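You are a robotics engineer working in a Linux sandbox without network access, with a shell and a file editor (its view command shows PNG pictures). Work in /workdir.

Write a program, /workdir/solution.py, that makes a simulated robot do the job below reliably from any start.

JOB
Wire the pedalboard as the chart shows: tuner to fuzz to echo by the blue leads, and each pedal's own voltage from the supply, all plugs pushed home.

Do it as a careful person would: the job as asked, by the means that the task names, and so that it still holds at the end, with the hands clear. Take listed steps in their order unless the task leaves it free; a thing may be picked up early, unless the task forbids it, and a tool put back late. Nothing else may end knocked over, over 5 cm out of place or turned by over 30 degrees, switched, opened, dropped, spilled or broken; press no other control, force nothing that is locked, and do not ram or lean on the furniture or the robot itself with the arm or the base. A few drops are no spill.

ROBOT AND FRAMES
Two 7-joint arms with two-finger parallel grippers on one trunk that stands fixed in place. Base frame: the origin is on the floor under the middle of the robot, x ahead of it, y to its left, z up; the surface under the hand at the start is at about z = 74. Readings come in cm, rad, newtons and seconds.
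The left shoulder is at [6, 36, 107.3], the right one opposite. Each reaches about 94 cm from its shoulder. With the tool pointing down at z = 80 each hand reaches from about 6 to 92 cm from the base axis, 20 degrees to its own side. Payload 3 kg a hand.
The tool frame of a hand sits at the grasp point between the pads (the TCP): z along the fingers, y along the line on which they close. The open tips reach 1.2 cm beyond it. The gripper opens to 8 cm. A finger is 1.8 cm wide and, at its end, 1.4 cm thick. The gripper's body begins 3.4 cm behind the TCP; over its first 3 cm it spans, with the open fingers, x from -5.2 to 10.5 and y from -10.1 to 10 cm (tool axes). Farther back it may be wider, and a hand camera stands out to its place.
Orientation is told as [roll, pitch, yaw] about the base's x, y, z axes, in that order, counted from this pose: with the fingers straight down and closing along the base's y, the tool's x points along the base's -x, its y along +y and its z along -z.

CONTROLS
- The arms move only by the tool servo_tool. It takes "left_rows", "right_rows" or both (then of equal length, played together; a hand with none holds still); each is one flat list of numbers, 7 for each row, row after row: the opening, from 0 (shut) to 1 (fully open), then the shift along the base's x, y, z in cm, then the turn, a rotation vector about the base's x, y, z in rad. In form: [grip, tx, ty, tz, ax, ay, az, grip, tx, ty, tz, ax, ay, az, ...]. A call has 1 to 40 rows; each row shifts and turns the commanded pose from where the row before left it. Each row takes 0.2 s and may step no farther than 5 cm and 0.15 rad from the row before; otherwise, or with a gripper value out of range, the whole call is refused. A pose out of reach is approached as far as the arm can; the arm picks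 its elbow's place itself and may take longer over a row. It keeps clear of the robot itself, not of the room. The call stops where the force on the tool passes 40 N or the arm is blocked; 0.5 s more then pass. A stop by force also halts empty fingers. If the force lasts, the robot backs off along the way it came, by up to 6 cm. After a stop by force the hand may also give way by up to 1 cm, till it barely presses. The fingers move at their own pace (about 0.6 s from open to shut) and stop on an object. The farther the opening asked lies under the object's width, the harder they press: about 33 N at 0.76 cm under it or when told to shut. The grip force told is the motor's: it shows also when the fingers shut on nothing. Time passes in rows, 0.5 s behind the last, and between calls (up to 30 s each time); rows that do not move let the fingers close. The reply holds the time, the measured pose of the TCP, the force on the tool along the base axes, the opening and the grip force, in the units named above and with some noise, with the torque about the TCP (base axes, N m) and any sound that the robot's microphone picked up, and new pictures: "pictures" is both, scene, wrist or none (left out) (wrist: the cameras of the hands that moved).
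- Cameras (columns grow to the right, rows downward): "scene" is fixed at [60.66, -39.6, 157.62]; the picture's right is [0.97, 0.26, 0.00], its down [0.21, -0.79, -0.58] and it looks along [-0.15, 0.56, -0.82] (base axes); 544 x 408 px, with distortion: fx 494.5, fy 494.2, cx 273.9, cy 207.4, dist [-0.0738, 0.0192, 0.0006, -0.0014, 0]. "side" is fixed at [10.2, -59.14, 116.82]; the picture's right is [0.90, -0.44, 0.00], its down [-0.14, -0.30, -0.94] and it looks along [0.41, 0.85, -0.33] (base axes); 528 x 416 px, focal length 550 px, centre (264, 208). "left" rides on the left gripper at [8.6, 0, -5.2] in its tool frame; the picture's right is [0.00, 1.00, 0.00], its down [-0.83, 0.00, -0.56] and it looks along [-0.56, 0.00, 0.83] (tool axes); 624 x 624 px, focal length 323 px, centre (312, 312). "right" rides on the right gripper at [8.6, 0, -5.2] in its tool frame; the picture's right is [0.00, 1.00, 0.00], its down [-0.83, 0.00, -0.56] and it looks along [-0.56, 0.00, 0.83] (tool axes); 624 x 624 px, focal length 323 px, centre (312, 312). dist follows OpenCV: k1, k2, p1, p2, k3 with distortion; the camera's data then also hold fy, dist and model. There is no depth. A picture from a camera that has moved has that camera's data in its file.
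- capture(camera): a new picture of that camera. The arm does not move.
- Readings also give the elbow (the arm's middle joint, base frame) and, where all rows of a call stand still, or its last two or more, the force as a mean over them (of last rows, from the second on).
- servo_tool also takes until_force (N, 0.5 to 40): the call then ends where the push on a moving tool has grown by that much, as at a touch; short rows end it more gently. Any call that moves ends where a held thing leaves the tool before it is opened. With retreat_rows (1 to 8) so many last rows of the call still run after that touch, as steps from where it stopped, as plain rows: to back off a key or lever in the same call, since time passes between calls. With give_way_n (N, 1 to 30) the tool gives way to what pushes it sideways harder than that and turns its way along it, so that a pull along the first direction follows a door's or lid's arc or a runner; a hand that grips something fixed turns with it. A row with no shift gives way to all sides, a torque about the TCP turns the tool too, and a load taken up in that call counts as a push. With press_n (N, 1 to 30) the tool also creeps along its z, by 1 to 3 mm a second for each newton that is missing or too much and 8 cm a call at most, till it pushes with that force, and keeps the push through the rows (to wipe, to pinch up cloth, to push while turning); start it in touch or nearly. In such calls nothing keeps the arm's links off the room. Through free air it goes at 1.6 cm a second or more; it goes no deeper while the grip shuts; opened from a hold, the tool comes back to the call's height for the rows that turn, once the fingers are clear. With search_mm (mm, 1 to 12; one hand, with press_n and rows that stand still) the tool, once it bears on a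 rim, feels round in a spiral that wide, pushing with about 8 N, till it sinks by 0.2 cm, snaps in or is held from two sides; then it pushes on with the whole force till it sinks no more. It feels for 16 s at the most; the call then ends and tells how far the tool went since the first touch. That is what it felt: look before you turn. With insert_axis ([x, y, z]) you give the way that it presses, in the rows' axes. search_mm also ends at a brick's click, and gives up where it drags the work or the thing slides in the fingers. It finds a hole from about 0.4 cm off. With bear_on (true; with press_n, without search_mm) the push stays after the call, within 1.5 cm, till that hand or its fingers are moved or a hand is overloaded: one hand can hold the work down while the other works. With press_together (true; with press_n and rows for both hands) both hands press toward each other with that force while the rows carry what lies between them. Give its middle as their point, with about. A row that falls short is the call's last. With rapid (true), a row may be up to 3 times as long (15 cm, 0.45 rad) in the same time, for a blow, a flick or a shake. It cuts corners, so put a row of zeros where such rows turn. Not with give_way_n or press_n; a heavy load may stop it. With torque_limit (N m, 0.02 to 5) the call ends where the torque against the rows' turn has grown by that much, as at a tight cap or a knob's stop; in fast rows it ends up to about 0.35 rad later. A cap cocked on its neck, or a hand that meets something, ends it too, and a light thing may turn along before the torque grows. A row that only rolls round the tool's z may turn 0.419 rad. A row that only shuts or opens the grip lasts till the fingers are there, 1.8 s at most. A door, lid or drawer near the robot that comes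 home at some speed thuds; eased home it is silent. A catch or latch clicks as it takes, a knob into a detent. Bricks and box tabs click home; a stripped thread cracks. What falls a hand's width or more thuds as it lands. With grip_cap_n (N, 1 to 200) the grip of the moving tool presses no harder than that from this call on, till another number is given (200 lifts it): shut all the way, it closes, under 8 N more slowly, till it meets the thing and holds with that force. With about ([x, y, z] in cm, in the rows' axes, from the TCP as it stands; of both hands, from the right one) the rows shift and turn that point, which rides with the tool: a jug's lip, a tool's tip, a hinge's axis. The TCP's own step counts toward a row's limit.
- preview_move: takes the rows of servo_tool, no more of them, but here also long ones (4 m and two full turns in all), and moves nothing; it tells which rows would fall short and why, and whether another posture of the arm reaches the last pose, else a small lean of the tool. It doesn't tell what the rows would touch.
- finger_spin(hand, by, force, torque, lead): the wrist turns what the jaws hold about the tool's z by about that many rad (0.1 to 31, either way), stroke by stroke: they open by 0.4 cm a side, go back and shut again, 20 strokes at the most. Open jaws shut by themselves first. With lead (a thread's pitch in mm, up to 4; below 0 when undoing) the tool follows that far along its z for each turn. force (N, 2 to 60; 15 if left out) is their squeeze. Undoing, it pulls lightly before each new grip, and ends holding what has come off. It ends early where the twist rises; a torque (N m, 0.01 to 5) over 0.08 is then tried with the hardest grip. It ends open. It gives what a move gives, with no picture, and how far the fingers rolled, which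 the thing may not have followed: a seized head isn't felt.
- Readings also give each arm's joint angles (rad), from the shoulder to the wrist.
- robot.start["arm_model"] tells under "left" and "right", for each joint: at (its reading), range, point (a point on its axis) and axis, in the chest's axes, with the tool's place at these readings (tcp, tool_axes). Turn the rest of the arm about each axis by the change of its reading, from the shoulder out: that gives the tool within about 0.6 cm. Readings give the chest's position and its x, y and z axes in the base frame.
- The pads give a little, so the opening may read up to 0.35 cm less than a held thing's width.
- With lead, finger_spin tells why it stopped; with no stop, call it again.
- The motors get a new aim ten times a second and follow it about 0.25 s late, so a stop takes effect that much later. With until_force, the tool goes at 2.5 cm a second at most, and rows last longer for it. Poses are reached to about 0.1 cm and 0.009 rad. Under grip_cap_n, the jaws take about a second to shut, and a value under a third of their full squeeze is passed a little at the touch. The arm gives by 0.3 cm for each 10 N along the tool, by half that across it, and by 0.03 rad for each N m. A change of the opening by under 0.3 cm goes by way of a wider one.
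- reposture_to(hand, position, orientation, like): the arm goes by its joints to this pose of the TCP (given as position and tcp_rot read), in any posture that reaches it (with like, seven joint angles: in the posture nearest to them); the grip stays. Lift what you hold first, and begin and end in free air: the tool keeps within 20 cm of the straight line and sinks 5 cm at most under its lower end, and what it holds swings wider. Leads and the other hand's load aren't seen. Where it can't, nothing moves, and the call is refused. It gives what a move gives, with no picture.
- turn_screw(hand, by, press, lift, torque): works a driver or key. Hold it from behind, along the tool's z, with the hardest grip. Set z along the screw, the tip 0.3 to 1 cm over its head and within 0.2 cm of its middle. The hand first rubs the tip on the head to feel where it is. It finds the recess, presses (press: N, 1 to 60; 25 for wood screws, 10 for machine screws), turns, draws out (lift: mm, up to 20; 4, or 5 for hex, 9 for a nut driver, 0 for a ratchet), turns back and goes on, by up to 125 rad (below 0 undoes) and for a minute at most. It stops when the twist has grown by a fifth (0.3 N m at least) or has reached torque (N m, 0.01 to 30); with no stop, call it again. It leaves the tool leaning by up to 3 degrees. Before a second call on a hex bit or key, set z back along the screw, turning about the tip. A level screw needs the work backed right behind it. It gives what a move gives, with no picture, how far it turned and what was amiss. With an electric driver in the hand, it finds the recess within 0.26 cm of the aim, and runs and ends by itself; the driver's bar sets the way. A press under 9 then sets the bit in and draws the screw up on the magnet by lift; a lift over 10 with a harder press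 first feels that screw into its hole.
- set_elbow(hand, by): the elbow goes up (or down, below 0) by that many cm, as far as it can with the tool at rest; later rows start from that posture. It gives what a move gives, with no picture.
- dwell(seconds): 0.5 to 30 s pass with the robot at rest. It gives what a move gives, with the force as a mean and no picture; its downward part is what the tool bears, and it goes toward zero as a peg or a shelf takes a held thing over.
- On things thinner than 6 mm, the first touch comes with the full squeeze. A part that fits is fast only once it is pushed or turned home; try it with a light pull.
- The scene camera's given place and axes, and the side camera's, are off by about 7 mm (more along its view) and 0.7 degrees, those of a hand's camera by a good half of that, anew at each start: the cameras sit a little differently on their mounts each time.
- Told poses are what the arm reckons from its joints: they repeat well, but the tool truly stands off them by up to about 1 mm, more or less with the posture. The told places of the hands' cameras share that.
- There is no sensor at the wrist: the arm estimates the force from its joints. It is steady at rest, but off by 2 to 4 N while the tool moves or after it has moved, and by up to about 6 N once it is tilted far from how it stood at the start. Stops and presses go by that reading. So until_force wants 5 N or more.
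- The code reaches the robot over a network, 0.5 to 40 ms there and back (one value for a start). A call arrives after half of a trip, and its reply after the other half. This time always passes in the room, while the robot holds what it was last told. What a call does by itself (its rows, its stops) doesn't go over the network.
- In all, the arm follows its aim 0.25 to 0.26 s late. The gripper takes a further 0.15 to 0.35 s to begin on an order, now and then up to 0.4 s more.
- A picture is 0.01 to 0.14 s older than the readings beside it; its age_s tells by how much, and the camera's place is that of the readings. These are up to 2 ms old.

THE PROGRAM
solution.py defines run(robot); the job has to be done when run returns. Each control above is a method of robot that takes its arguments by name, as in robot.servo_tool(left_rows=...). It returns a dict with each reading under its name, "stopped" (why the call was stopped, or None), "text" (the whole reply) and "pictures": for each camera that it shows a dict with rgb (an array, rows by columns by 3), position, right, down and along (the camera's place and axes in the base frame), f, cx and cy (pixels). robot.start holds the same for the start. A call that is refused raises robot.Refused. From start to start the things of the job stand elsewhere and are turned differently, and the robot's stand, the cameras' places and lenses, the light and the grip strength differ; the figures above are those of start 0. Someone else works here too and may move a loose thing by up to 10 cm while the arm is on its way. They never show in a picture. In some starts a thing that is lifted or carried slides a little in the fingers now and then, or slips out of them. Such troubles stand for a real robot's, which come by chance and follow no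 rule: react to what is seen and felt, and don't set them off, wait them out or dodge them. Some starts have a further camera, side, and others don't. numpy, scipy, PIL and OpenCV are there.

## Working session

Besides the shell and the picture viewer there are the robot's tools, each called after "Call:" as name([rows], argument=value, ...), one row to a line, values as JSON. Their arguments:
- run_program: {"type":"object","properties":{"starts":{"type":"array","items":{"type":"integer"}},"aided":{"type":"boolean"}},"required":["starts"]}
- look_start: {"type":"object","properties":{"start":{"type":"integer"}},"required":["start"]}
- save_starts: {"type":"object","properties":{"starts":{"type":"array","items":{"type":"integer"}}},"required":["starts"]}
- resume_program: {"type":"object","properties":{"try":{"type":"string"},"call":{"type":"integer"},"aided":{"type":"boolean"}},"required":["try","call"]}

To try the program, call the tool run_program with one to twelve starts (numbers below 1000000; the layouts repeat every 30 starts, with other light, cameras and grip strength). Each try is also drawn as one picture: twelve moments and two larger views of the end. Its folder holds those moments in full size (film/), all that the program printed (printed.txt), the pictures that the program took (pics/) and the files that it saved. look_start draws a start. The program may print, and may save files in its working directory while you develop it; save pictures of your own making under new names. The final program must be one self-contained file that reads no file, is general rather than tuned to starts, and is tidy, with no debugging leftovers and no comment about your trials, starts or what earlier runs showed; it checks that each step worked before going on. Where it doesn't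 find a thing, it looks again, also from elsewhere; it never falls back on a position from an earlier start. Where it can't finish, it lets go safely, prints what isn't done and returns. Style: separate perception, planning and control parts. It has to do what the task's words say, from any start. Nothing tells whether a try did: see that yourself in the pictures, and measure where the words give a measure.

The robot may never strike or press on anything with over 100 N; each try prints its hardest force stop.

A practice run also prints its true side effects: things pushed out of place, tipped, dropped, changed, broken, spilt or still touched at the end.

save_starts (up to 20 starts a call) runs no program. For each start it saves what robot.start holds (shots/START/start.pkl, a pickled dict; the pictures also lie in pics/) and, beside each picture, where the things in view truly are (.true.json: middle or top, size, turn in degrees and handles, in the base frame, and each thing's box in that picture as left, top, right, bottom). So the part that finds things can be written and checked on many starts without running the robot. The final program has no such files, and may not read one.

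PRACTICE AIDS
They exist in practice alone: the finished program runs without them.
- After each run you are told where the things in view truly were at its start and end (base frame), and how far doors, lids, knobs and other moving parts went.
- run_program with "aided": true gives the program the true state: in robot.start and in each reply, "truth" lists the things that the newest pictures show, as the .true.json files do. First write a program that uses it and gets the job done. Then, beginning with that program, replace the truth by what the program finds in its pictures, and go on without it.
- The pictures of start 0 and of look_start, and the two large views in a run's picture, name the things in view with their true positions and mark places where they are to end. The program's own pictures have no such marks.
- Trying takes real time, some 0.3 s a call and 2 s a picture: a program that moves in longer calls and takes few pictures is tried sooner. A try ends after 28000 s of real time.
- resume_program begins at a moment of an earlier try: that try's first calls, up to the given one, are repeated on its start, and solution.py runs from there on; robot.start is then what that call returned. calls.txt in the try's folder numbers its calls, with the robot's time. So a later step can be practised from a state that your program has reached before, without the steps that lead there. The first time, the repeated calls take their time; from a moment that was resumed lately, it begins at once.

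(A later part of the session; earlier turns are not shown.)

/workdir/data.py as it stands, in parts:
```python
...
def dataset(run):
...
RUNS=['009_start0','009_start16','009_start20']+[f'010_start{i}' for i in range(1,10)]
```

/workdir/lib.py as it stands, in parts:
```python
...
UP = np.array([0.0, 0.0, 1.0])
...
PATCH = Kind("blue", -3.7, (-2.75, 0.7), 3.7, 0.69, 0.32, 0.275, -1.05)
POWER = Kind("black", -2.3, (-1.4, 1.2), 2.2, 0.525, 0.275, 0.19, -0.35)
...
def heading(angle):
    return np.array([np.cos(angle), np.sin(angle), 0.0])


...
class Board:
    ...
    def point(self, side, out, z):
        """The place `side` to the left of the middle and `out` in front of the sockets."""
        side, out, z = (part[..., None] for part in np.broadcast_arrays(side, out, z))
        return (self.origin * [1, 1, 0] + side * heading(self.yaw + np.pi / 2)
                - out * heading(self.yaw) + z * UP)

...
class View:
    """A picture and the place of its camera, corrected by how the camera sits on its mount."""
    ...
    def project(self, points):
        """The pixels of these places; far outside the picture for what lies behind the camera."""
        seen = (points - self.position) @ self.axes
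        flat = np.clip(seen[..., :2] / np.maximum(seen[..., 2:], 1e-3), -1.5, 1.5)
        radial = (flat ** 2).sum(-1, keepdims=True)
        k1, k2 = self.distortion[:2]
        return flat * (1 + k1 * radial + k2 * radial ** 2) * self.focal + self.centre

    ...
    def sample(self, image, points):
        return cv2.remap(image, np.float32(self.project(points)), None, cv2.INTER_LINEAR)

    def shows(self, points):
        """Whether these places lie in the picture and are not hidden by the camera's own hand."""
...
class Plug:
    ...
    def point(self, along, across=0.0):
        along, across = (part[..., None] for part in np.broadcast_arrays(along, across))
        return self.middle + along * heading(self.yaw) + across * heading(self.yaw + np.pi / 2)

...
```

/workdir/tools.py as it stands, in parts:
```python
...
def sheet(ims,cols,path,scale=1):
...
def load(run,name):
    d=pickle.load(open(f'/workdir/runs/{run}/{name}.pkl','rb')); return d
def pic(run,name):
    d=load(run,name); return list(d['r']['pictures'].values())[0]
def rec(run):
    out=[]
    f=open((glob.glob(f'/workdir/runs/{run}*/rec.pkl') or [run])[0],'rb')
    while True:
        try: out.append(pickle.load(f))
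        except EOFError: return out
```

```bash
cd /workdir && cat tools.py data.py devkit.py build.py show.py x_common.py x_pow.py x_data.py t6.py; ls runs
```

```text
import pickle, json, glob, numpy as np, cv2
from PIL import Image
def start(i): return pickle.load(open(f'/workdir/shots/{i}/start.pkl','rb'))
def truth(i):
    out={}
    for f in sorted(glob.glob(f'/workdir/shots/{i}/pics/*.true.json')):
        for t in json.load(open(f))['things']:
            out[(t['name'],tuple(t.get('centre',t.get('top',[]))))]=t
    return list(out.values())
def sheet(ims,cols,path,scale=1):
    h=max(i.shape[0] for i in ims); w=max(i.shape[1] for i in ims)
    rows=(len(ims)+cols-1)//cols
    S=np.zeros((rows*h,cols*w,3),np.uint8)
    for k,im in enumerate(ims):
        if im.ndim==2: im=np.dstack([im]*3)
        S[k//cols*h:k//cols*h+im.shape[0],k%cols*w:k%cols*w+im.shape[1]]=im
    if scale!=1: S=cv2.resize(S,None,fx=scale,fy=scale,interpolation=cv2.INTER_AREA if scale<1 else cv2.INTER_CUBIC)
    Image.fromarray(S).save(path)
def load(run,name):
    d=pickle.load(open(f'/workdir/runs/{run}/{name}.pkl','rb')); return d
def pic(run,name):
    d=load(run,name); return list(d['r']['pictures'].values())[0]
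def rec(run):
    out=[]
    f=open((glob.glob(f'/workdir/runs/{run}*/rec.pkl') or [run])[0],'rb')
    while True:
        try: out.append(pickle.load(f))
        except EOFError: return out
from lib import *
from tools import *
import os
def dataset(run):
    R=rec(run); cache=f'tmp/cal_{run}.pkl'
    V={'survey':[],'calib':[],'hover':[]}; tr={}; tag=None
    for n,k,r in R:
        if n.startswith('note:'): tag=n[5:]
        if n=='capture' and tag in V:
            V[tag].append(View(r['pictures']['left'],opening=8))
            for t in r.get('truth',[]):
                if 'plug' in t['name']: tr[tuple(np.round(t['centre'],0))]=t
    if not os.path.exists(cache):
        b=fit_pedals(V['survey'],search_board([View(p) for p in R[0][2]['pictures'].values()]))
        b,m,ok=fit_sockets(V['calib'],b,list(SOCKETS.values()),np.zeros(6),[1,1,0.05,0.05],[.4,.4,.5,.008,.008,.008],1.0)
        pickle.dump((b.origin,b.yaw,m),open(cache,'wb'))
    o,y,m=pickle.load(open(cache,'rb'))
    return Board(o,y),m,{k:[v.with_mount(m) for v in vs] for k,vs in V.items()},list(tr.values()),R[0][2]
RUNS=['009_start0','009_start16','009_start20']+[f'010_start{i}' for i in range(1,10)]
# dev only: records every reply for replay
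import pickle as _pickle, time as _time
class Recorder:
    def __init__(self, robot):
        self._r=robot; self.start=robot.start; self.Refused=robot.Refused
        self._f=open('rec.pkl','wb'); _pickle.dump(('start',{},dict(robot.start)),self._f); self._f.flush()
    def note(self,name,**k):
        _pickle.dump(('note:'+name,k,None),self._f); self._f.flush()
    def __getattr__(self,name):
        def call(**k):
            try: r=getattr(self._r,name)(**k)
            except self._r.Refused as e:
                _pickle.dump((name,k,{'refused':str(e)}),self._f); self._f.flush(); raise
            _pickle.dump((name,k,dict(r)),self._f); self._f.flush(); return r
        return call
import sys,glob
parts=[open(f).read().strip('\n') for f in sorted(glob.glob('/workdir/src/*.py'))]
text='\n\n\n'.join(parts)+'\n'
open('/workdir/lib.py','w').write(text)
if len(sys.argv)>1 and sys.argv[1]!='final':
    text+='\n\n'+open('/workdir/devkit.py').read()+'\n\n'+open('/workdir/'+sys.argv[1]).read()
if len(sys.argv)>1: open('/workdir/solution.py','w').write(text)
import sys
from tools import *
# show.py run cam idx-list [cols] [scale]
R=[(n,k,r) for n,k,r in rec(sys.argv[1])]
ims=[];tag=''
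for n,k,r in R:
    if n.startswith('note:'): tag=n[5:]
    if n=='capture' and k['camera'] in sys.argv[2]:
        im=r['pictures'][k['camera']]['rgb'].copy(); cv2.putText(im,f'{len(ims)} {tag}',(5,20),0,0.7,(255,255,0),2); ims.append(im)
print(len(ims))
idx=eval(sys.argv[3]) if len(sys.argv)>3 and sys.argv[3] else range(len(ims))
sheet([ims[i] for i in idx],int(sys.argv[4]) if len(sys.argv)>4 else 4,'tmp/a.png',float(sys.argv[5]) if len(sys.argv)>5 else 0.7)
class X:
    def __init__(s,robot,board=None,mount=None):
        s.robot=robot=Recorder(robot); s.rd=dict(robot.start)
        s.L=Arm(robot,'left',s.rd); s.R=Arm(robot,'right',s.rd); s.board=board
        s.R.move(Pose(np.array([40,-32,110.]),0.0))
    def go(s,*p,**k):
        s.L.move(*p,**k)
    def tr(s,name,tag='',cam='scene'):
        s.robot.note(tag); r=s.robot.capture(camera=cam); b=s.board
        o=' '.join('(%.1f,%.1f,%.1f|%d/%d)'%(*b.local(np.array(x['centre'])),x['centre'][2],np.degrees(wrap(np.radians(x['yaw']+90)-b.yaw)),x['tilt']) for x in r['truth'] if name in x['name'])
        print(tag,'tcp %.1f,%.1f,%.1f'%(*b.local(s.L.pose.position),s.L.pose.position[2]),o)
        return [x for x in r['truth'] if name in x['name']]
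    def pick(s,c,a,kind,m,tilt=0):
        L=s.L; g=Pose(np.array(c)+(kind.hold if abs(m)<0.2 else -0.3)*heading(a),a+m,tilt).at_height(75.4+0.9*np.sin(tilt))
        L.asked_opening=1.8*np.tan(abs(m))+2*kind.radius/np.cos(m)+1.0
        L.prepare(g.at_height(87),g)
        s.go(g.at_height(87),g.at_height(78)); L.try_move(g,speed=2,until_force=8)
        s.robot.note('open'); L.look(); L.set_opening(0); print('shut',L.opening,L.read('force')); s.robot.note('shut'); L.look(); return g
    def push(s,n,step=0.15,lim=18):
        b=s.board; L=s.L
        for k in range(n):
            L.send([[*(step*heading(b.yaw)),0,0,0]]); F=L.read('force')
            print('   d %.2f F %.1f %.1f %.1f'%(b.local(L.pose.position)[1],-F@heading(b.yaw),F@heading(b.yaw+1.57),F[2]),[x for x in s.rd['text'].split('\n') if 'heard' in x])
            if -F@heading(b.yaw)>lim: break
def run(robot):
    b=Board(np.array([65.755,15.48,77.95])-6.15*heading(-0.0198),-0.0198)
    x=X(robot,b); L=x.L
    g=x.pick([39.6,5.6,0],np.radians(-71),POWER,0.0); x.tr('plug','grasped')
    x.go(g.at_height(82),speed=8)
    x.go(Pose(b.point(-8,12,96),g.yaw),speed=10); x.tr('plug','mid')
    x.go(Pose(b.point(-6,8,111),g.yaw),speed=10); x.tr('plug','high')
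    x.go(Pose(b.point(6,7,111),b.yaw),speed=10,eased=True); x.tr('power plug','turned'); x.tr('power plug','turned','left')
    for z in (104,96,88,80):
        x.go(Pose(b.point(6,7,z),b.yaw),speed=8); x.tr('power plug','low')
    x.tr('power plug','low','left')
    for s in (2,-2,-6.4):
        x.go(Pose(b.point(s,7,80),b.yaw),speed=5); x.tr('power plug','side')
    z=77.95+75.4-74.53
    x.go(Pose(b.point(-6.4,3.2,z),b.yaw),speed=5); x.tr('power plug','pre','left')
    x.go(Pose(b.point(-6.4,2.7,z),b.yaw),speed=5)
    x.push(14); x.tr('power plug','in','left')
    L.set_opening(1.9); x.go(L.pose.at_height(86),speed=8); T=x.tr('power plug','released')
    L.asked_opening=8; x.go(Pose(b.point(0,12,101),b.yaw,-0.15)); x.tr('plug','survey','left')
def run(robot):
    robot=Recorder(robot); t0=_time.time()
    rd=dict(robot.start)
    L=Arm(robot,'left',rd); R=Arm(robot,'right',rd)
    board=search_board([View(p) for p in robot.start['pictures'].values()])
    R.move(Pose(np.array([40,-32,110.]),0.0))
    def go(p):
        q=L.read('joint angles'); L.prepare(p)
        if abs(q-L.read('joint angles')).max()>0.01: print('  reposture',L.read('elbow'))
        L.move(p)
    tops=[]; truth={}
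    for s in (12,0,-12):
        go(Pose(board.point(s,12,101),board.yaw,-0.15)); robot.note('survey',s=s)
        r=robot.capture(camera='left'); tops.append(View(r['pictures']['left'],opening=8))
        for t in r.get('truth',[]):
            if 'plug' in t['name']: truth[tuple(t['centre'])]=t
    board=fit_pedals(tops,board); print('pedals',board.point(0,-6.15,0),np.degrees(board.yaw))
    views=[]
    for s,d,z,yaw,tilt in ((-13,13,89,0.45,0.25),(-3,13,88,-0.4,0.25),(0,8,86,0,0),(3,13,88,0.4,0.25),(13,13,89,-0.45,0.25)):
        go(Pose(board.point(s,d,z),board.yaw+yaw,tilt)); robot.note('calib'); views.append(L.look())
    board,L.mount,ok=fit_sockets(views,board,list(SOCKETS.values()),L.mount,[1,1,0.05,0.05],[.4,.4,.5,.008,.008,.008],1.0)
    print('sockets',board.point(0,-6.15,board.origin[2]),np.degrees(board.yaw),L.mount.round(3),len(ok))
    pl=sorted(truth.values(),key=lambda t:-t['centre'][1])
    for t in pl[::2]:
        c=np.array(t['centre']); yaw=board.yaw+(0.9 if board.local(c)[0]>0 else -0.9)
        p=Pose(c+5*heading(yaw),yaw).at_height(87)
        if L.reaches(p): go(p); robot.note('hover',c=c); L.look()
        else: print('no reach',c)
    print('real',_time.time()-t0)
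from data import *
import time
ims=[]
def up(a): return np.ascontiguousarray(a[::-1,::-1])
for run in RUNS[:12]:
    b,m,V,T,s=dataset(run)
    room=Room(V['survey'],b)
    g=Grid.around(b.point([-36,36],[[0],[30]],0).reshape(-1,3),1,10)
    print(run,'front %.1f left %.1f'%(room.front,room.left))
    for tag,v in [('S',v) for v in V['survey']]+[('H',v) for v in V['hover']]:
        t=time.time(); G=Ground(v,b,g); o=''
        for kind,nm in((PATCH,'patch'),(POWER,'power')):
            P=find_plugs(G,kind,0.4); TT=[x for x in T if nm in x['name']]
            for p in P:
                d=[np.linalg.norm(p.middle[:2]-x['centre'][:2]) for x in TT]; x=TT[np.argmin(d)]
                e=(p.middle-x['centre']); ey=np.degrees(wrap(2*(p.yaw-np.radians(x['yaw']+90)))/2)
                if min(d)>1: o+=' FP%s(%.2f @%.0f,%.0f)'%(nm[:2],p.quality,*b.local(p.middle))
                elif p.quality<0.7 or min(d)>0.35 or abs(ey)>6: o+=' %s(%.2f e%.2f,%.2f,%d)'%(nm[:2],p.quality,e@heading(p.yaw),e@heading(p.yaw+1.57),ey)
            for x in TT:
                c=np.array(x['centre'])
                if v.shows(c+np.array([[0,4,0],[0,-4,0]])).all() and not any(np.linalg.norm(p.middle-c)<1 for p in P): o+=' MISS%s'%nm
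        if o: print('  ',tag,o)
    im=np.uint8(np.dstack([room.tall,room.on_table(room.grid.places(0)),room.tall*0])*120)+V['survey'][2].sample(V['survey'][2].rgb,room.grid.places(74))//2
    ims.append(up(im))
print(time.time()-t)
sheet(ims,4,'tmp/a.png',1)
003_start0
004_start0
005_start0
006_start0
007_start0
008_start0
009_start0
009_start16
009_start20
010_start1
010_start2
010_start3
010_start4
010_start5
010_start6
010_start7
010_start8
010_start9
011_start6
```

View /workdir/start0/pics/000_scene.png

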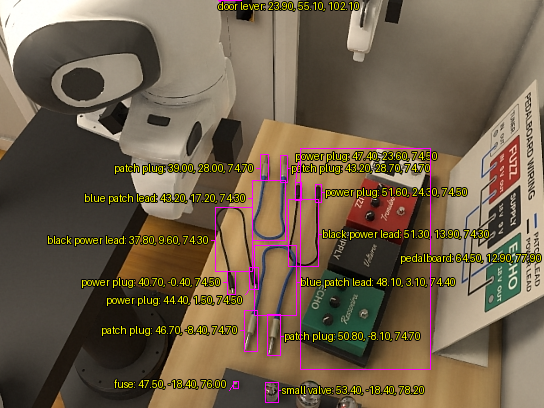

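```bash
cd /workdir && python build.py && cat > t7.py <<'EOF'
from data import *
ims=[]
def up(a): return np.ascontiguousarray(a[::-1,::-1])
for run in RUNS[:12]:
    b,m,V,T,s=dataset(run)
    S,D=np.meshgrid(np.arange(36,-36,-0.125),np.arange(-6,30,0.125))
    v=V['survey'][1]
    im=v.sample(v.rgb,b.point(S,D,74.5)); cv2.putText(im,run,(5,20),0,0.6,(255,255,0),2)
    ims.append(im)
sheet(ims,3,'tmp/a.png',1)
EOF
python t7.py; cat plot_layouts.py | head -40
```

```text
from tools import *
ims=[]
for i in range(30):
    T=truth(i); im=np.full((300,380,3),255,np.uint8)
    P=lambda x,y:(int((52-y)*5),int((88-x)*5))
    for t in T:
        n=t['name']
        if 'corners' in t:
            cv2.polylines(im,[np.array([P(*c[:2]) for c in t['corners']])],True,(170,170,255) if 'blue' in n else (180,180,180),1)
        elif 'plug' in n:
            a=np.radians(t['yaw']+90); c=np.array(t['centre'][:2]); d=np.array([np.cos(a),np.sin(a)])*t['size'][2]/2
            col=(0,0,255) if 'patch' in n else (0,0,0)
            cv2.line(im,P(*(c-d)),P(*(c+d)),col,int(t['size'][0]*4)); cv2.circle(im,P(*(c+d)),3,(255,0,0),-1)
            if t['centre'][2]>74.8 or abs(t['tilt']-90)>3: cv2.putText(im,f"{t['centre'][2]:.1f}/{t['tilt']}",P(*c),0,0.4,(255,0,255),1)
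        elif 'size' in t:
            cv2.polylines(im,[np.int32([P(*p) for p in cv2.boxPoints((t['centre'][:2],t['size'][:2],t['yaw']))])],True,(0,150,0),1)
        elif 'lever' in n:
            cv2.circle(im,P(*t['handles'][0][:2]),4,(200,100,0),-1)
    cv2.putText(im,str(i),(5,20),0,0.7,(0,0,0),2); cv2.rectangle(im,(0,0),(379,299),(0,0,0),1)
    ims.append(im)
    print(i,len([t for t in T if 'plug' in t['name']]),[t['pivot'] for t in T if 'lever' in t['name']],[t['centre'] for t in T if t['name']=='rectifier valve'])
sheet(ims,5,'tmp/a.png')
```

View /workdir/tmp/a.png

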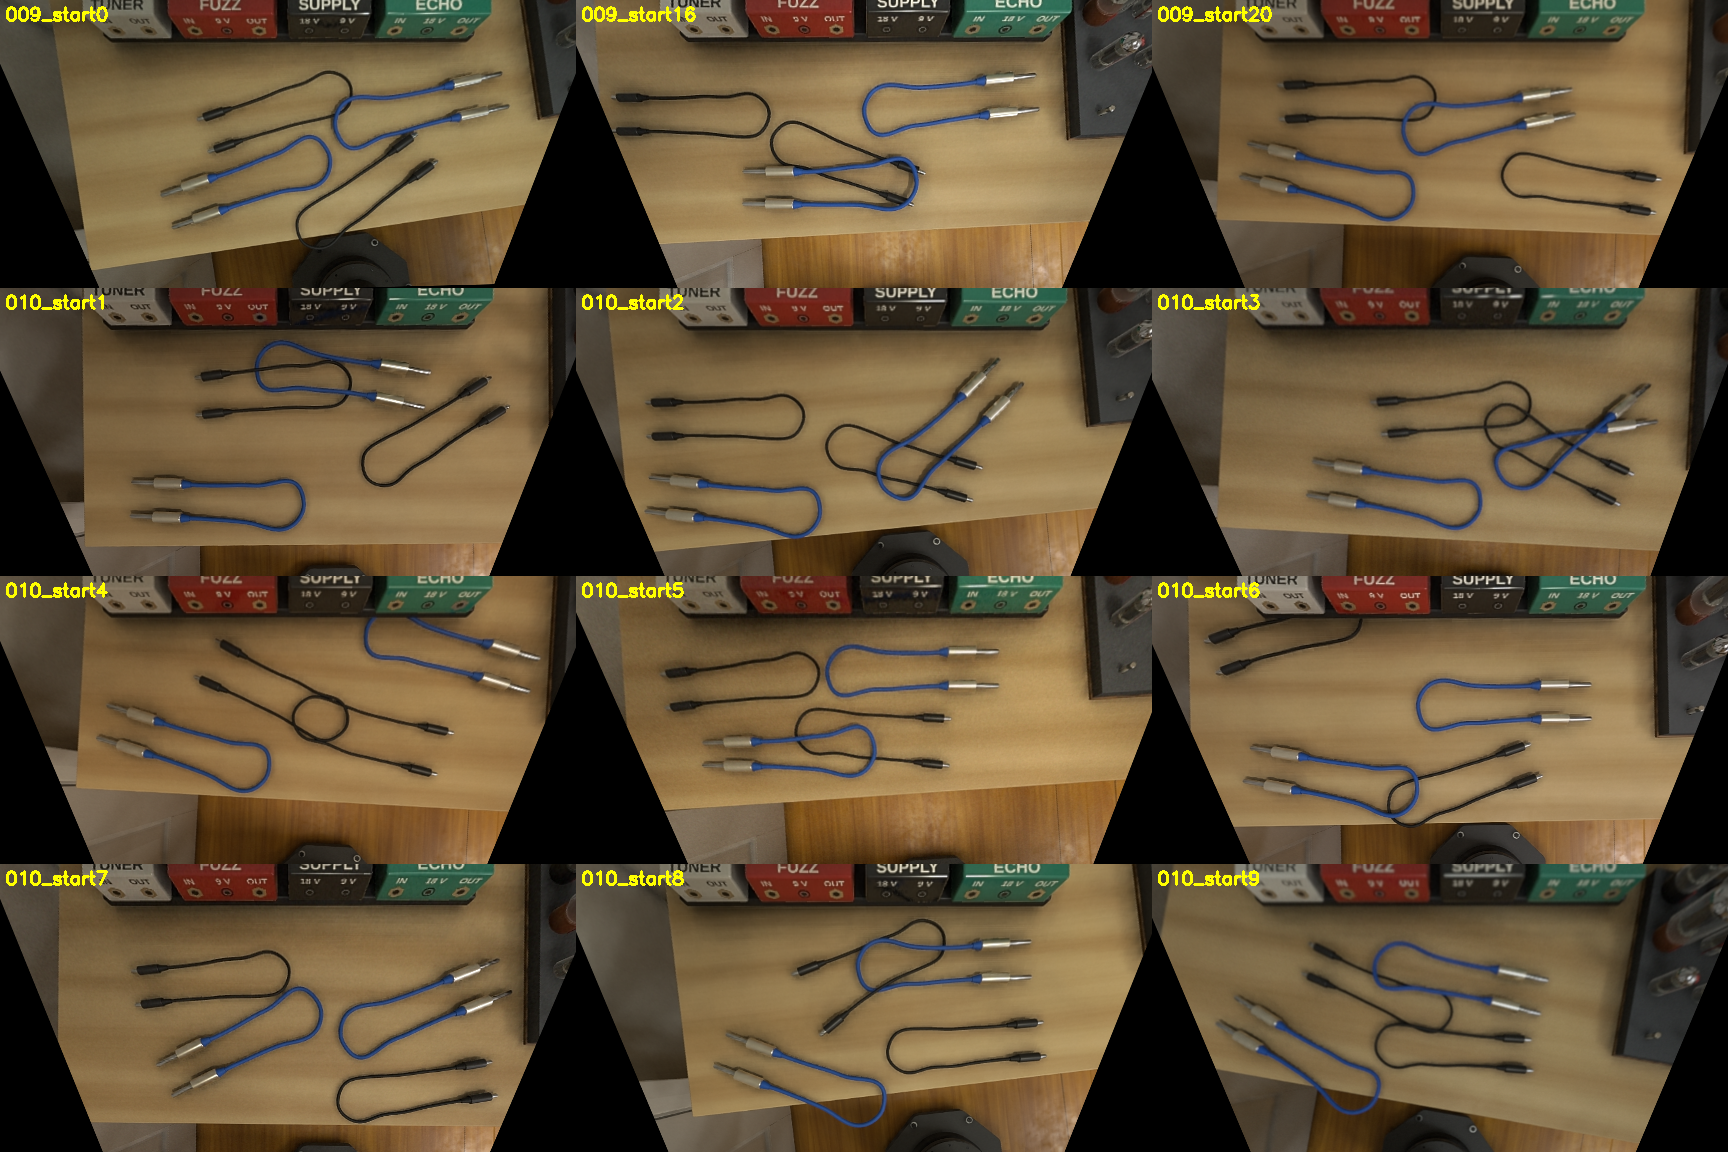

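```bash
cd /workdir && ls runs/008_start0 runs/008_start0/pics | head -70 | tr '\n' ' '; cat > t8.py <<'EOF'
from data import *
R=rec('011_start6'); ims=[];tag=''
for n,k,r in R:
    if n.startswith('note:'): tag=n[5:]
    if n=='capture' and k['camera']=='left' and tag in('shut','low','pre','in'):
        ims.append(r['pictures']['left']['rgb'][250:624,232:392])
for f in sorted(glob.glob('runs/004_start0/pics/*left.png'))[-9:-3]:
    ims.append(np.array(Image.open(f).convert('RGB'))[250:624,232:392])
sheet(ims,10,'tmp/a.png',1.25)
EOF
python t8.py
```

```text
runs/008_start0: Aa.pkl Ab.pkl Ai.pkl Al.pkl Ap.pkl Atop.pkl Ba.pkl Bb.pkl Bc.pkl Bl.pkl Bp.pkl calls.txt film film.png log.pkl pics printed.txt s0.pkl s1.pkl s10.pkl s11.pkl s12.pkl s13.pkl s14.pkl s15.pkl s16.pkl s17.pkl s18.pkl s19.pkl s2.pkl s3.pkl s4.pkl s5.pkl s6.pkl s7.pkl s8.pkl s9.pkl solution.py  runs/008_start0/pics: 000_left.json 000_left.png 000_right.json 000_right.png 000_scene.json 000_scene.png 000_side.json 000_side.png 011_left.json 011_left.png 013_left.json 013_left.png 014_scene.json 014_scene.png 017_scene.json 017_scene.png 019_scene.json 019_scene.png 021_scene.json 021_scene.png 023_scene.json 023_scene.png 025_scene.json 025_scene.png 027_scene.json 027_scene.png 029_scene.json 029_scene.png 031_scene.json 
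```

View /workdir/tmp/a.png

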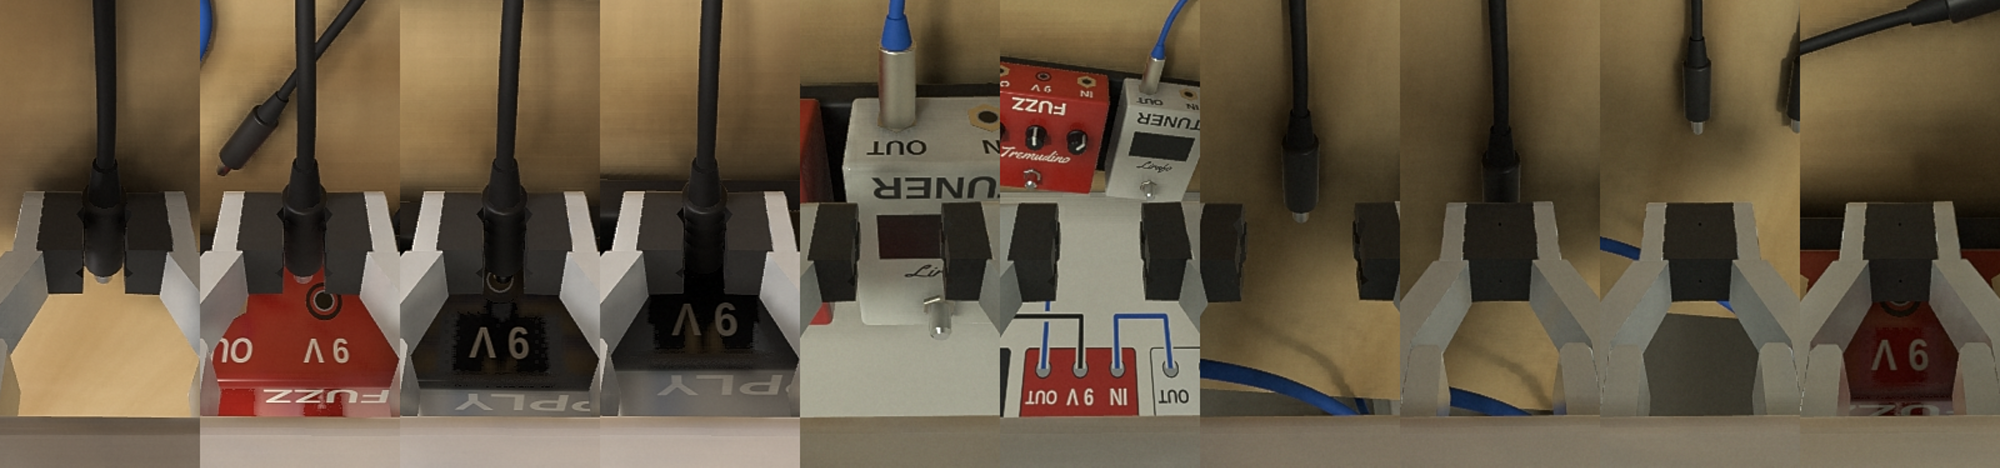

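```bash
cd /workdir && cat > t8.py <<'EOF'
from data import *
ims=[]
for n in ('Aa','Ab','Ai','Al','Ap','Ba','Bb','Bc','Bl','Bp'):
    try: ims.append(pic('008_start0',n)['rgb'][300:560,252:372])
    except Exception as e: print(n,e)
sheet(ims,10,'tmp/a.png',1.65)
b,m,V,T,s=dataset('010_start5'); print(T[0])
EOF
python t8.py
```

```text
{'name': 'patch plug', 'centre': [54.5, 34.5, 74.7], 'size': [1.4, 1.4, 7.2], 'yaw': -5.0, 'tilt': 90, 'foot_top_z': [73.9, 75.5]}
```

View /workdir/tmp/a.png

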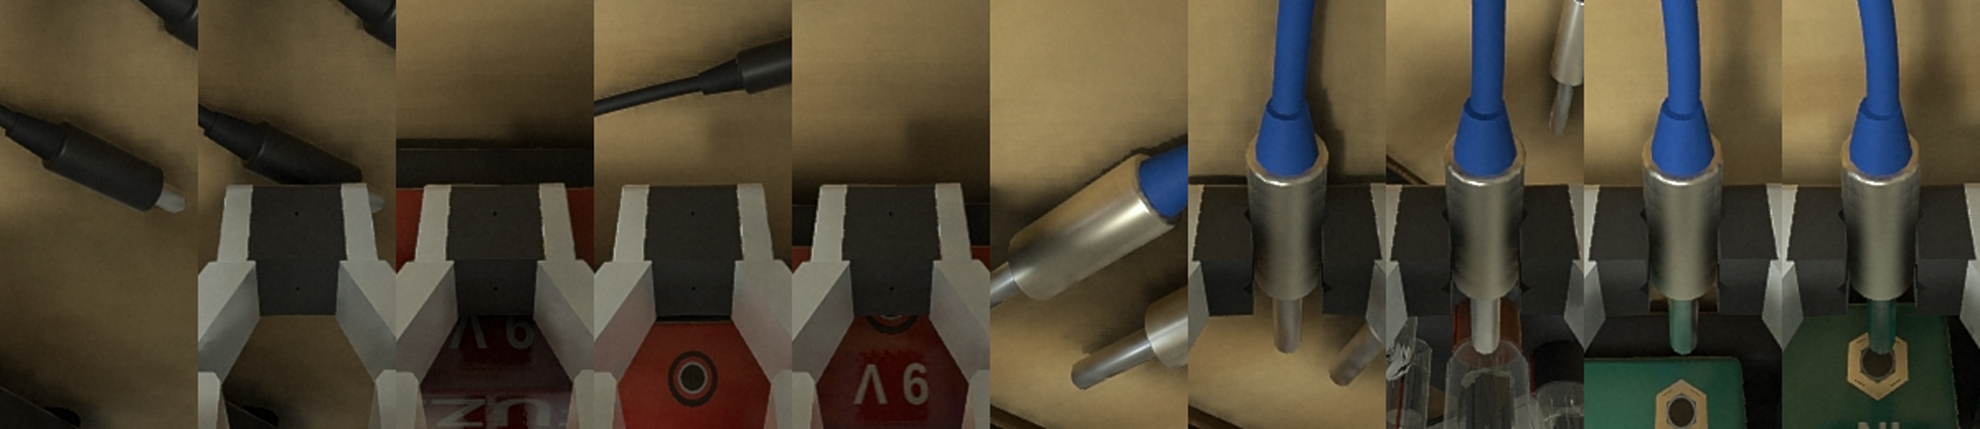

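```bash
cd /workdir && cat > src/d_outline.py <<'EOF'
# ======================================================================================
# Perception: a plug's exact place, from its outline
# ======================================================================================

def outline_of(*curves):
    """Short strokes along curves on a plug, each given by its two ends and its count of strokes.

    A place on a plug is (along, radius, round); round is 0 toward the eye and 1 or -1 at the sides.
    """
    strokes = [np.array(start) + np.outer([share - 0.01, share + 0.01], np.subtract(end, start))
               for start, end, count in curves for share in (np.arange(count) + 0.5) / count]
    return np.concatenate([strokes, np.multiply(strokes, [1, 1, -1])])


def flank(rear, rear_radius, front, front_radius, count):
    return (rear, rear_radius, 1), (front, front_radius, 1), count


def rim(along, radius, count, start=0.0, end=0.9):
    return (along, radius, start), (along, radius, end), count


OUTLINES = {
    PATCH: outline_of(flank(-3.7, 0.33, -2.75, 0.535, 6), flank(-2.7, 0.69, 0.6, 0.69, 9),
                      flank(1.9, 0.315, 3.5, 0.315, 5), rim(-3.7, 0.33, 2), rim(-2.75, 0.535, 5),
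                      rim(-2.7, 0.69, 3), rim(0.65, 0.69, 5, start=0.2), rim(3.55, 0.315, 4)),
    POWER: outline_of(flank(-2.3, 0.278, -1.4, 0.375, 6), flank(-1.35, 0.525, 1.1, 0.525, 9),
                      rim(-1.4, 0.525, 4, start=1.05, end=1.5), rim(-1.35, 0.525, 2),
                      rim(-2.3, 0.278, 2, start=1.05, end=1.5), rim(1.15, 0.525, 6), rim(2.15, 0.265, 3)),
}


def edge_map(rgb):
    """For each pixel the squares and the product of its slopes, scaled by the strongest edge nearby."""
    smooth = cv2.GaussianBlur(np.sqrt(np.float32(rgb) + 2), (0, 0), 0.9)
    across, down = (cv2.Sobel(smooth, -1, *order, scale=1 / 8) for order in ((1, 0), (0, 1)))
    tensor = np.dstack([(across * across).sum(-1), (across * down).sum(-1), (down * down).sum(-1)])
    return tensor / (cv2.dilate(tensor[..., 0] + tensor[..., 2], np.ones((5, 5))) + 0.04)[..., None]


def outline_match(view, edges, kind, middles, axes):
    """How well the edges run along the outlines of plugs with these middles and axes."""
    toward = view.position - middles
    toward -= (toward * axes).sum(-1, keepdims=True) * axes
    distance = np.linalg.norm(toward, axis=-1)[:, None, None]
    frames = np.stack([axes, toward / distance[:, 0], np.cross(axes, toward) / distance[:, 0]], 1)
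    along, radius, round_ = np.moveaxis(OUTLINES[kind], -1, 0)
    angle = round_ * np.arccos(np.minimum(radius / distance, 1))
    local = np.stack(np.broadcast_arrays(along, radius * np.cos(angle), radius * np.sin(angle)), -1)
    pixels = view.project(middles[:, None, None] + local @ frames[:, None])
    x, y = np.moveaxis(pixels[:, :, 1] - pixels[:, :, 0], -1, 0)
    xx, xy, yy = np.moveaxis(cv2.remap(edges, np.float32(pixels[:, :, 0]), None, cv2.INTER_LINEAR), -1, 0)
    crossing = (xx * y * y - 2 * xy * x * y + yy * x * x) / (x * x + y * y + 1e-12)
    return (1.4 * crossing - 0.4 * (xx + yy)).mean(-1)


def fit_outline(view, kind, middle, axis, shifts, turns):
    """Fit a plug that may be off by about each of these shifts and of these changes of its axis.

    Returns its middle, its axis and how well its outline shows.
    """
    moves = np.array([[*shift, 0, 0, 0] for shift in shifts] + [[0, 0, 0, *turn] for turn in turns])
    edges, random = edge_map(view.rgb), np.random.default_rng(0)
    tries = 1.3 * random.normal(size=(min(2500, 12 ** len(moves)), len(moves)))
    for blur in (3.0, 2.2, 1.6, 1.2, 0.8, 0.5, 0.5):
        middles, axes = np.split(np.r_[middle, axis] + tries @ moves, 2, axis=1)
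        axes = axes / np.linalg.norm(axes, axis=1, keepdims=True)
        match = outline_match(view, cv2.GaussianBlur(edges, (0, 0), blur), kind, middles, axes)
        order = np.argsort(0.006 * (tries ** 2).sum(1) - match * np.hypot(1, blur))
        elite = tries[order[:max(6, len(tries) // 25)]]
        count = min(len(tries), 800)
        first, second, third = random.integers(len(elite), size=(3, count))
        tries = np.r_[elite, elite[first] + 0.45 * (elite[second] - elite[third])
                      + 0.01 * blur * random.normal(size=(count, len(moves)))][:max(count, len(elite) + 1)]
    return middles[order[0]], axes[order[0]], match[order[0]]
EOF
python build.py; cat > t9.py <<'EOF'
from data import *
import time
def draw(view,kind,mid,ax,crop=(300,560,252,372),k=3):
    t=view.position-mid; t-=(t@ax)*ax; d=np.linalg.norm(t); F=np.array([ax,t/d,np.cross(ax,t)/d])
    a,r,o=OUTLINES[kind][:,0].T; an=o*np.arccos(r/d)
    px=view.project(mid+np.c_[a,r*np.cos(an),r*np.sin(an)]@F)
    if crop is None: c=np.int32(px.mean(0)); crop=(max(0,c[1]-70),max(0,c[1]-70)+140,max(0,c[0]-70),max(0,c[0]-70)+140)
    im=cv2.resize(np.uint8(255*(view.rgb[crop[0]:crop[1],crop[2]:crop[3]]/255)**0.7),None,fx=k,fy=k,interpolation=cv2.INTER_CUBIC)
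    for x,y in px: cv2.circle(im,(int((x-crop[2]+.5)*k),int((y-crop[0]+.5)*k)),1,(0,255,0),-1)
    return im
if __name__=='__main__':
  ims=[]
  items=[(PATCH,dataset('009_start0')[1],load('008_start0',n)['r']) for n in('Bb','Bc','Bl','Bp')]
  tag=''; m6=dataset('010_start6')[1]; last=None
  for n,k,r in rec('011_start6'):
    if n.startswith('note:'): tag=n[5:]
    if n=='servo_tool': last=r
    if n=='capture' and k['camera']=='left' and tag in('shut','turned','low','pre'): items.append((POWER,m6,{**last,**r}))
  for kind,m,r in items:
    v=View(r['pictures']['left'],m); p=r['pictures']['left']
    cam=np.array([p['right'],p['down'],p['along']]).T; ct=np.array([[0,1,0],[-.829,0,-.559],[-.559,0,.829]]).T
    T=cam@ct.T; tcp=np.array(p['position'])-T@[8.6,0,-5.2]
    f,l,u=-T[:,0],T[:,1],-T[:,2]
    t=time.time()
    mid,ax,q=fit_outline(v,kind,tcp-kind.hold*f-(1.35-kind.radius)*u,f,[0.5*f,0.25*u,0.06*l],[0.1*u])
    tr=[np.array(x['centre'])-tcp for x in r.get('truth',[]) if 'plug' in x['name'] and np.linalg.norm(np.array(x['centre'])-tcp)<2.5]
    print(kind.name,np.round([(mid-tcp)@a for a in(f,l,u)],2),'pitch %.3f q %.2f'%(ax@u,q),[np.round([x@a for a in(f,l,u)],2) for x in tr],'%.2fs'%(time.time()-t))
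    ims.append(draw(v,kind,mid,ax,(330,530,272,352)))
  sheet(ims,8,'tmp/a.png',1)
EOF
python t9.py
```

```text
blue [ 0.51 -0.05 -0.49] pitch 0.005 q 0.51 [array([ 0.61, -0.04, -0.7 ])] 0.23s
blue [ 0.55 -0.05 -0.5 ] pitch 0.006 q 0.54 [array([ 0.66,  0.03, -0.64])] 0.22s
blue [ 0.54 -0.06 -0.51] pitch 0.009 q 0.51 [array([ 0.67,  0.06, -0.66])] 0.20s
blue [ 0.56 -0.06 -0.52] pitch 0.011 q 0.48 [array([ 0.69, -0.02, -0.68])] 0.19s
black [ 0.75  0.02 -0.72] pitch 0.010 q 0.39 [array([ 0.36,  0.07, -0.79])] 0.17s
black [ 0.63  0.03 -0.67] pitch 0.039 q 0.41 [array([ 0.4 ,  0.13, -0.8 ])] 0.19s
black [ 0.63  0.02 -0.65] pitch -0.008 q 0.43 [array([ 0.45,  0.03, -0.83])] 0.17s
black [ 0.81  0.02 -0.76] pitch 0.068 q 0.43 [array([ 0.43,  0.05, -0.82])] 0.16s
```

View /workdir/tmp/a.png

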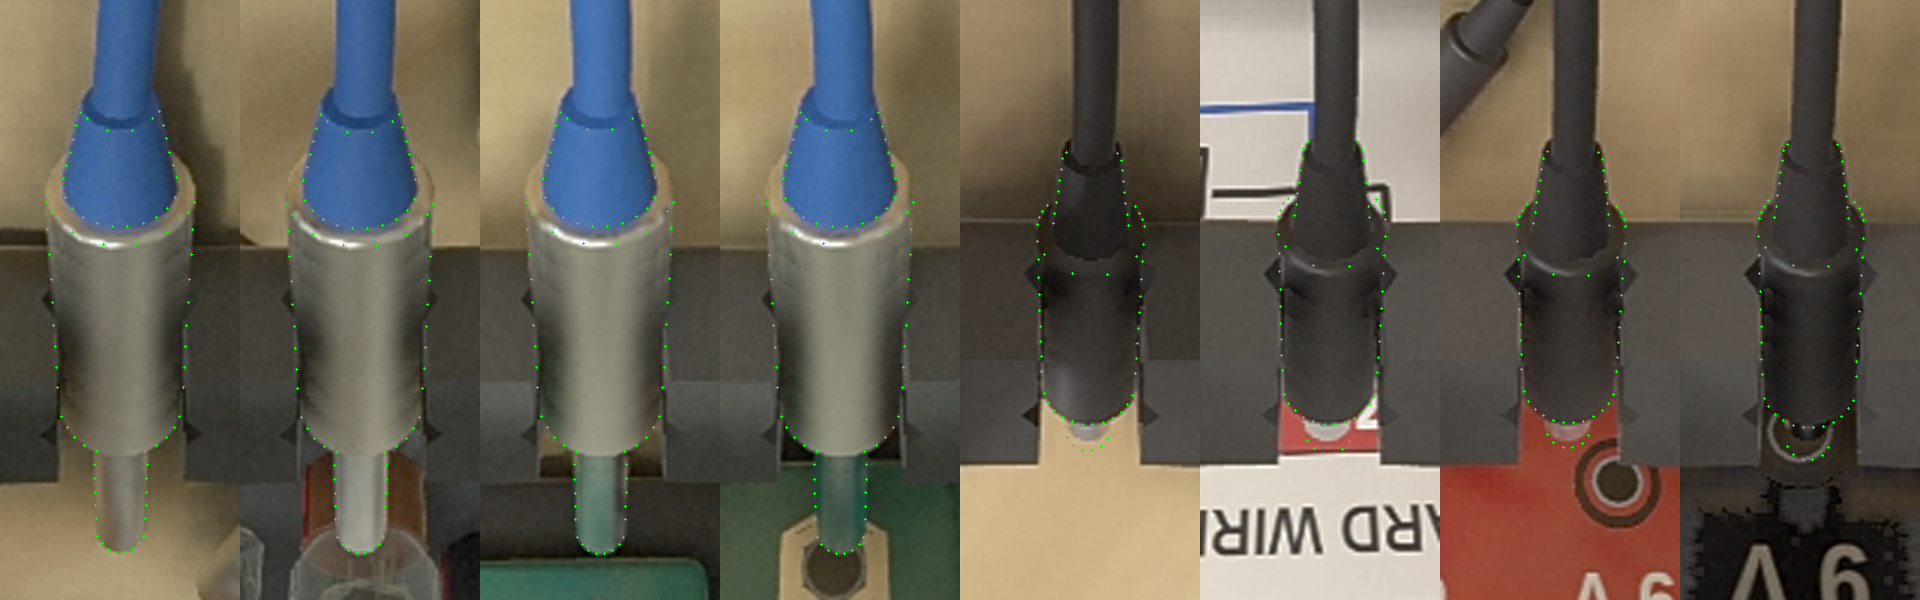

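```bash
cd /workdir && cat > t10.py <<'EOF'
from data import *
from t9 import draw
import lib
# mean rectified appearance of plugs seen nearly from above, aligned by outline fit
acc={PATCH:[],POWER:[]}; err={PATCH:[],POWER:[]}
for run in RUNS:
    b,m,V,T,s=dataset(run)
    for v in V['hover']:
        for x in T:
            c=np.array(x['centre']); kind=PATCH if 'patch' in x['name'] else POWER
            if np.linalg.norm((c-v.position)[:2])>9 or not v.shows(c): continue
            best=None
            for a in (np.radians(x['yaw']+90),np.radians(x['yaw']-90)):
                c[2]=74+kind.radius
                r=fit_outline(v,kind,c,heading(a),[[.25,0,0],[0,.25,0]],[0.05*heading(a+1.57)])
                if best is None or r[2]>best[2]: best=r
            mid,ax,q=best; l=np.cross(UP,ax)
            err[kind].append([(mid-c)@ax,(mid-c)@l,q,(v.position-mid)@ax,x['size'][2]])
            if q>0.3 and abs((v.position-mid)@ax)<5:
                A,B=np.meshgrid(np.arange(-5,5,0.0125),np.arange(-1.2,1.2,0.0125))
                acc[kind].append(v.sample(v.rgb,mid+A[...,None]*ax+B[...,None]*l))
for k in acc: e=np.array(err[k]); print(k.name,len(e),len(acc[k]),e.mean(0).round(2),e.std(0).round(2),np.sort(e[:,2])[:5].round(2))
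ims=[]
for k in acc:
    im=np.uint8(255*(np.mean(acc[k],0)/255)**0.6)
    for a in range(-4,5): cv2.line(im,((a+5)*80,0),((a+5)*80,25),(255,0,0),1)
    ims.append(im); ims.append(np.uint8(255*(acc[k][0]/255)**0.6))
sheet(ims,2,'tmp/a.png',1.2)
EOF
python t10.py
```

```text
blue 50 48 [ 0.01  0.03  0.42 -2.59  7.2 ] [0.1  0.2  0.05 1.58 0.  ] [0.2  0.24 0.36 0.37 0.38]
black 53 49 [ 0.1   0.02  0.39 -2.59  4.4 ] [0.13 0.28 0.06 1.39 0.  ] [0.24 0.25 0.29 0.31 0.31]
```

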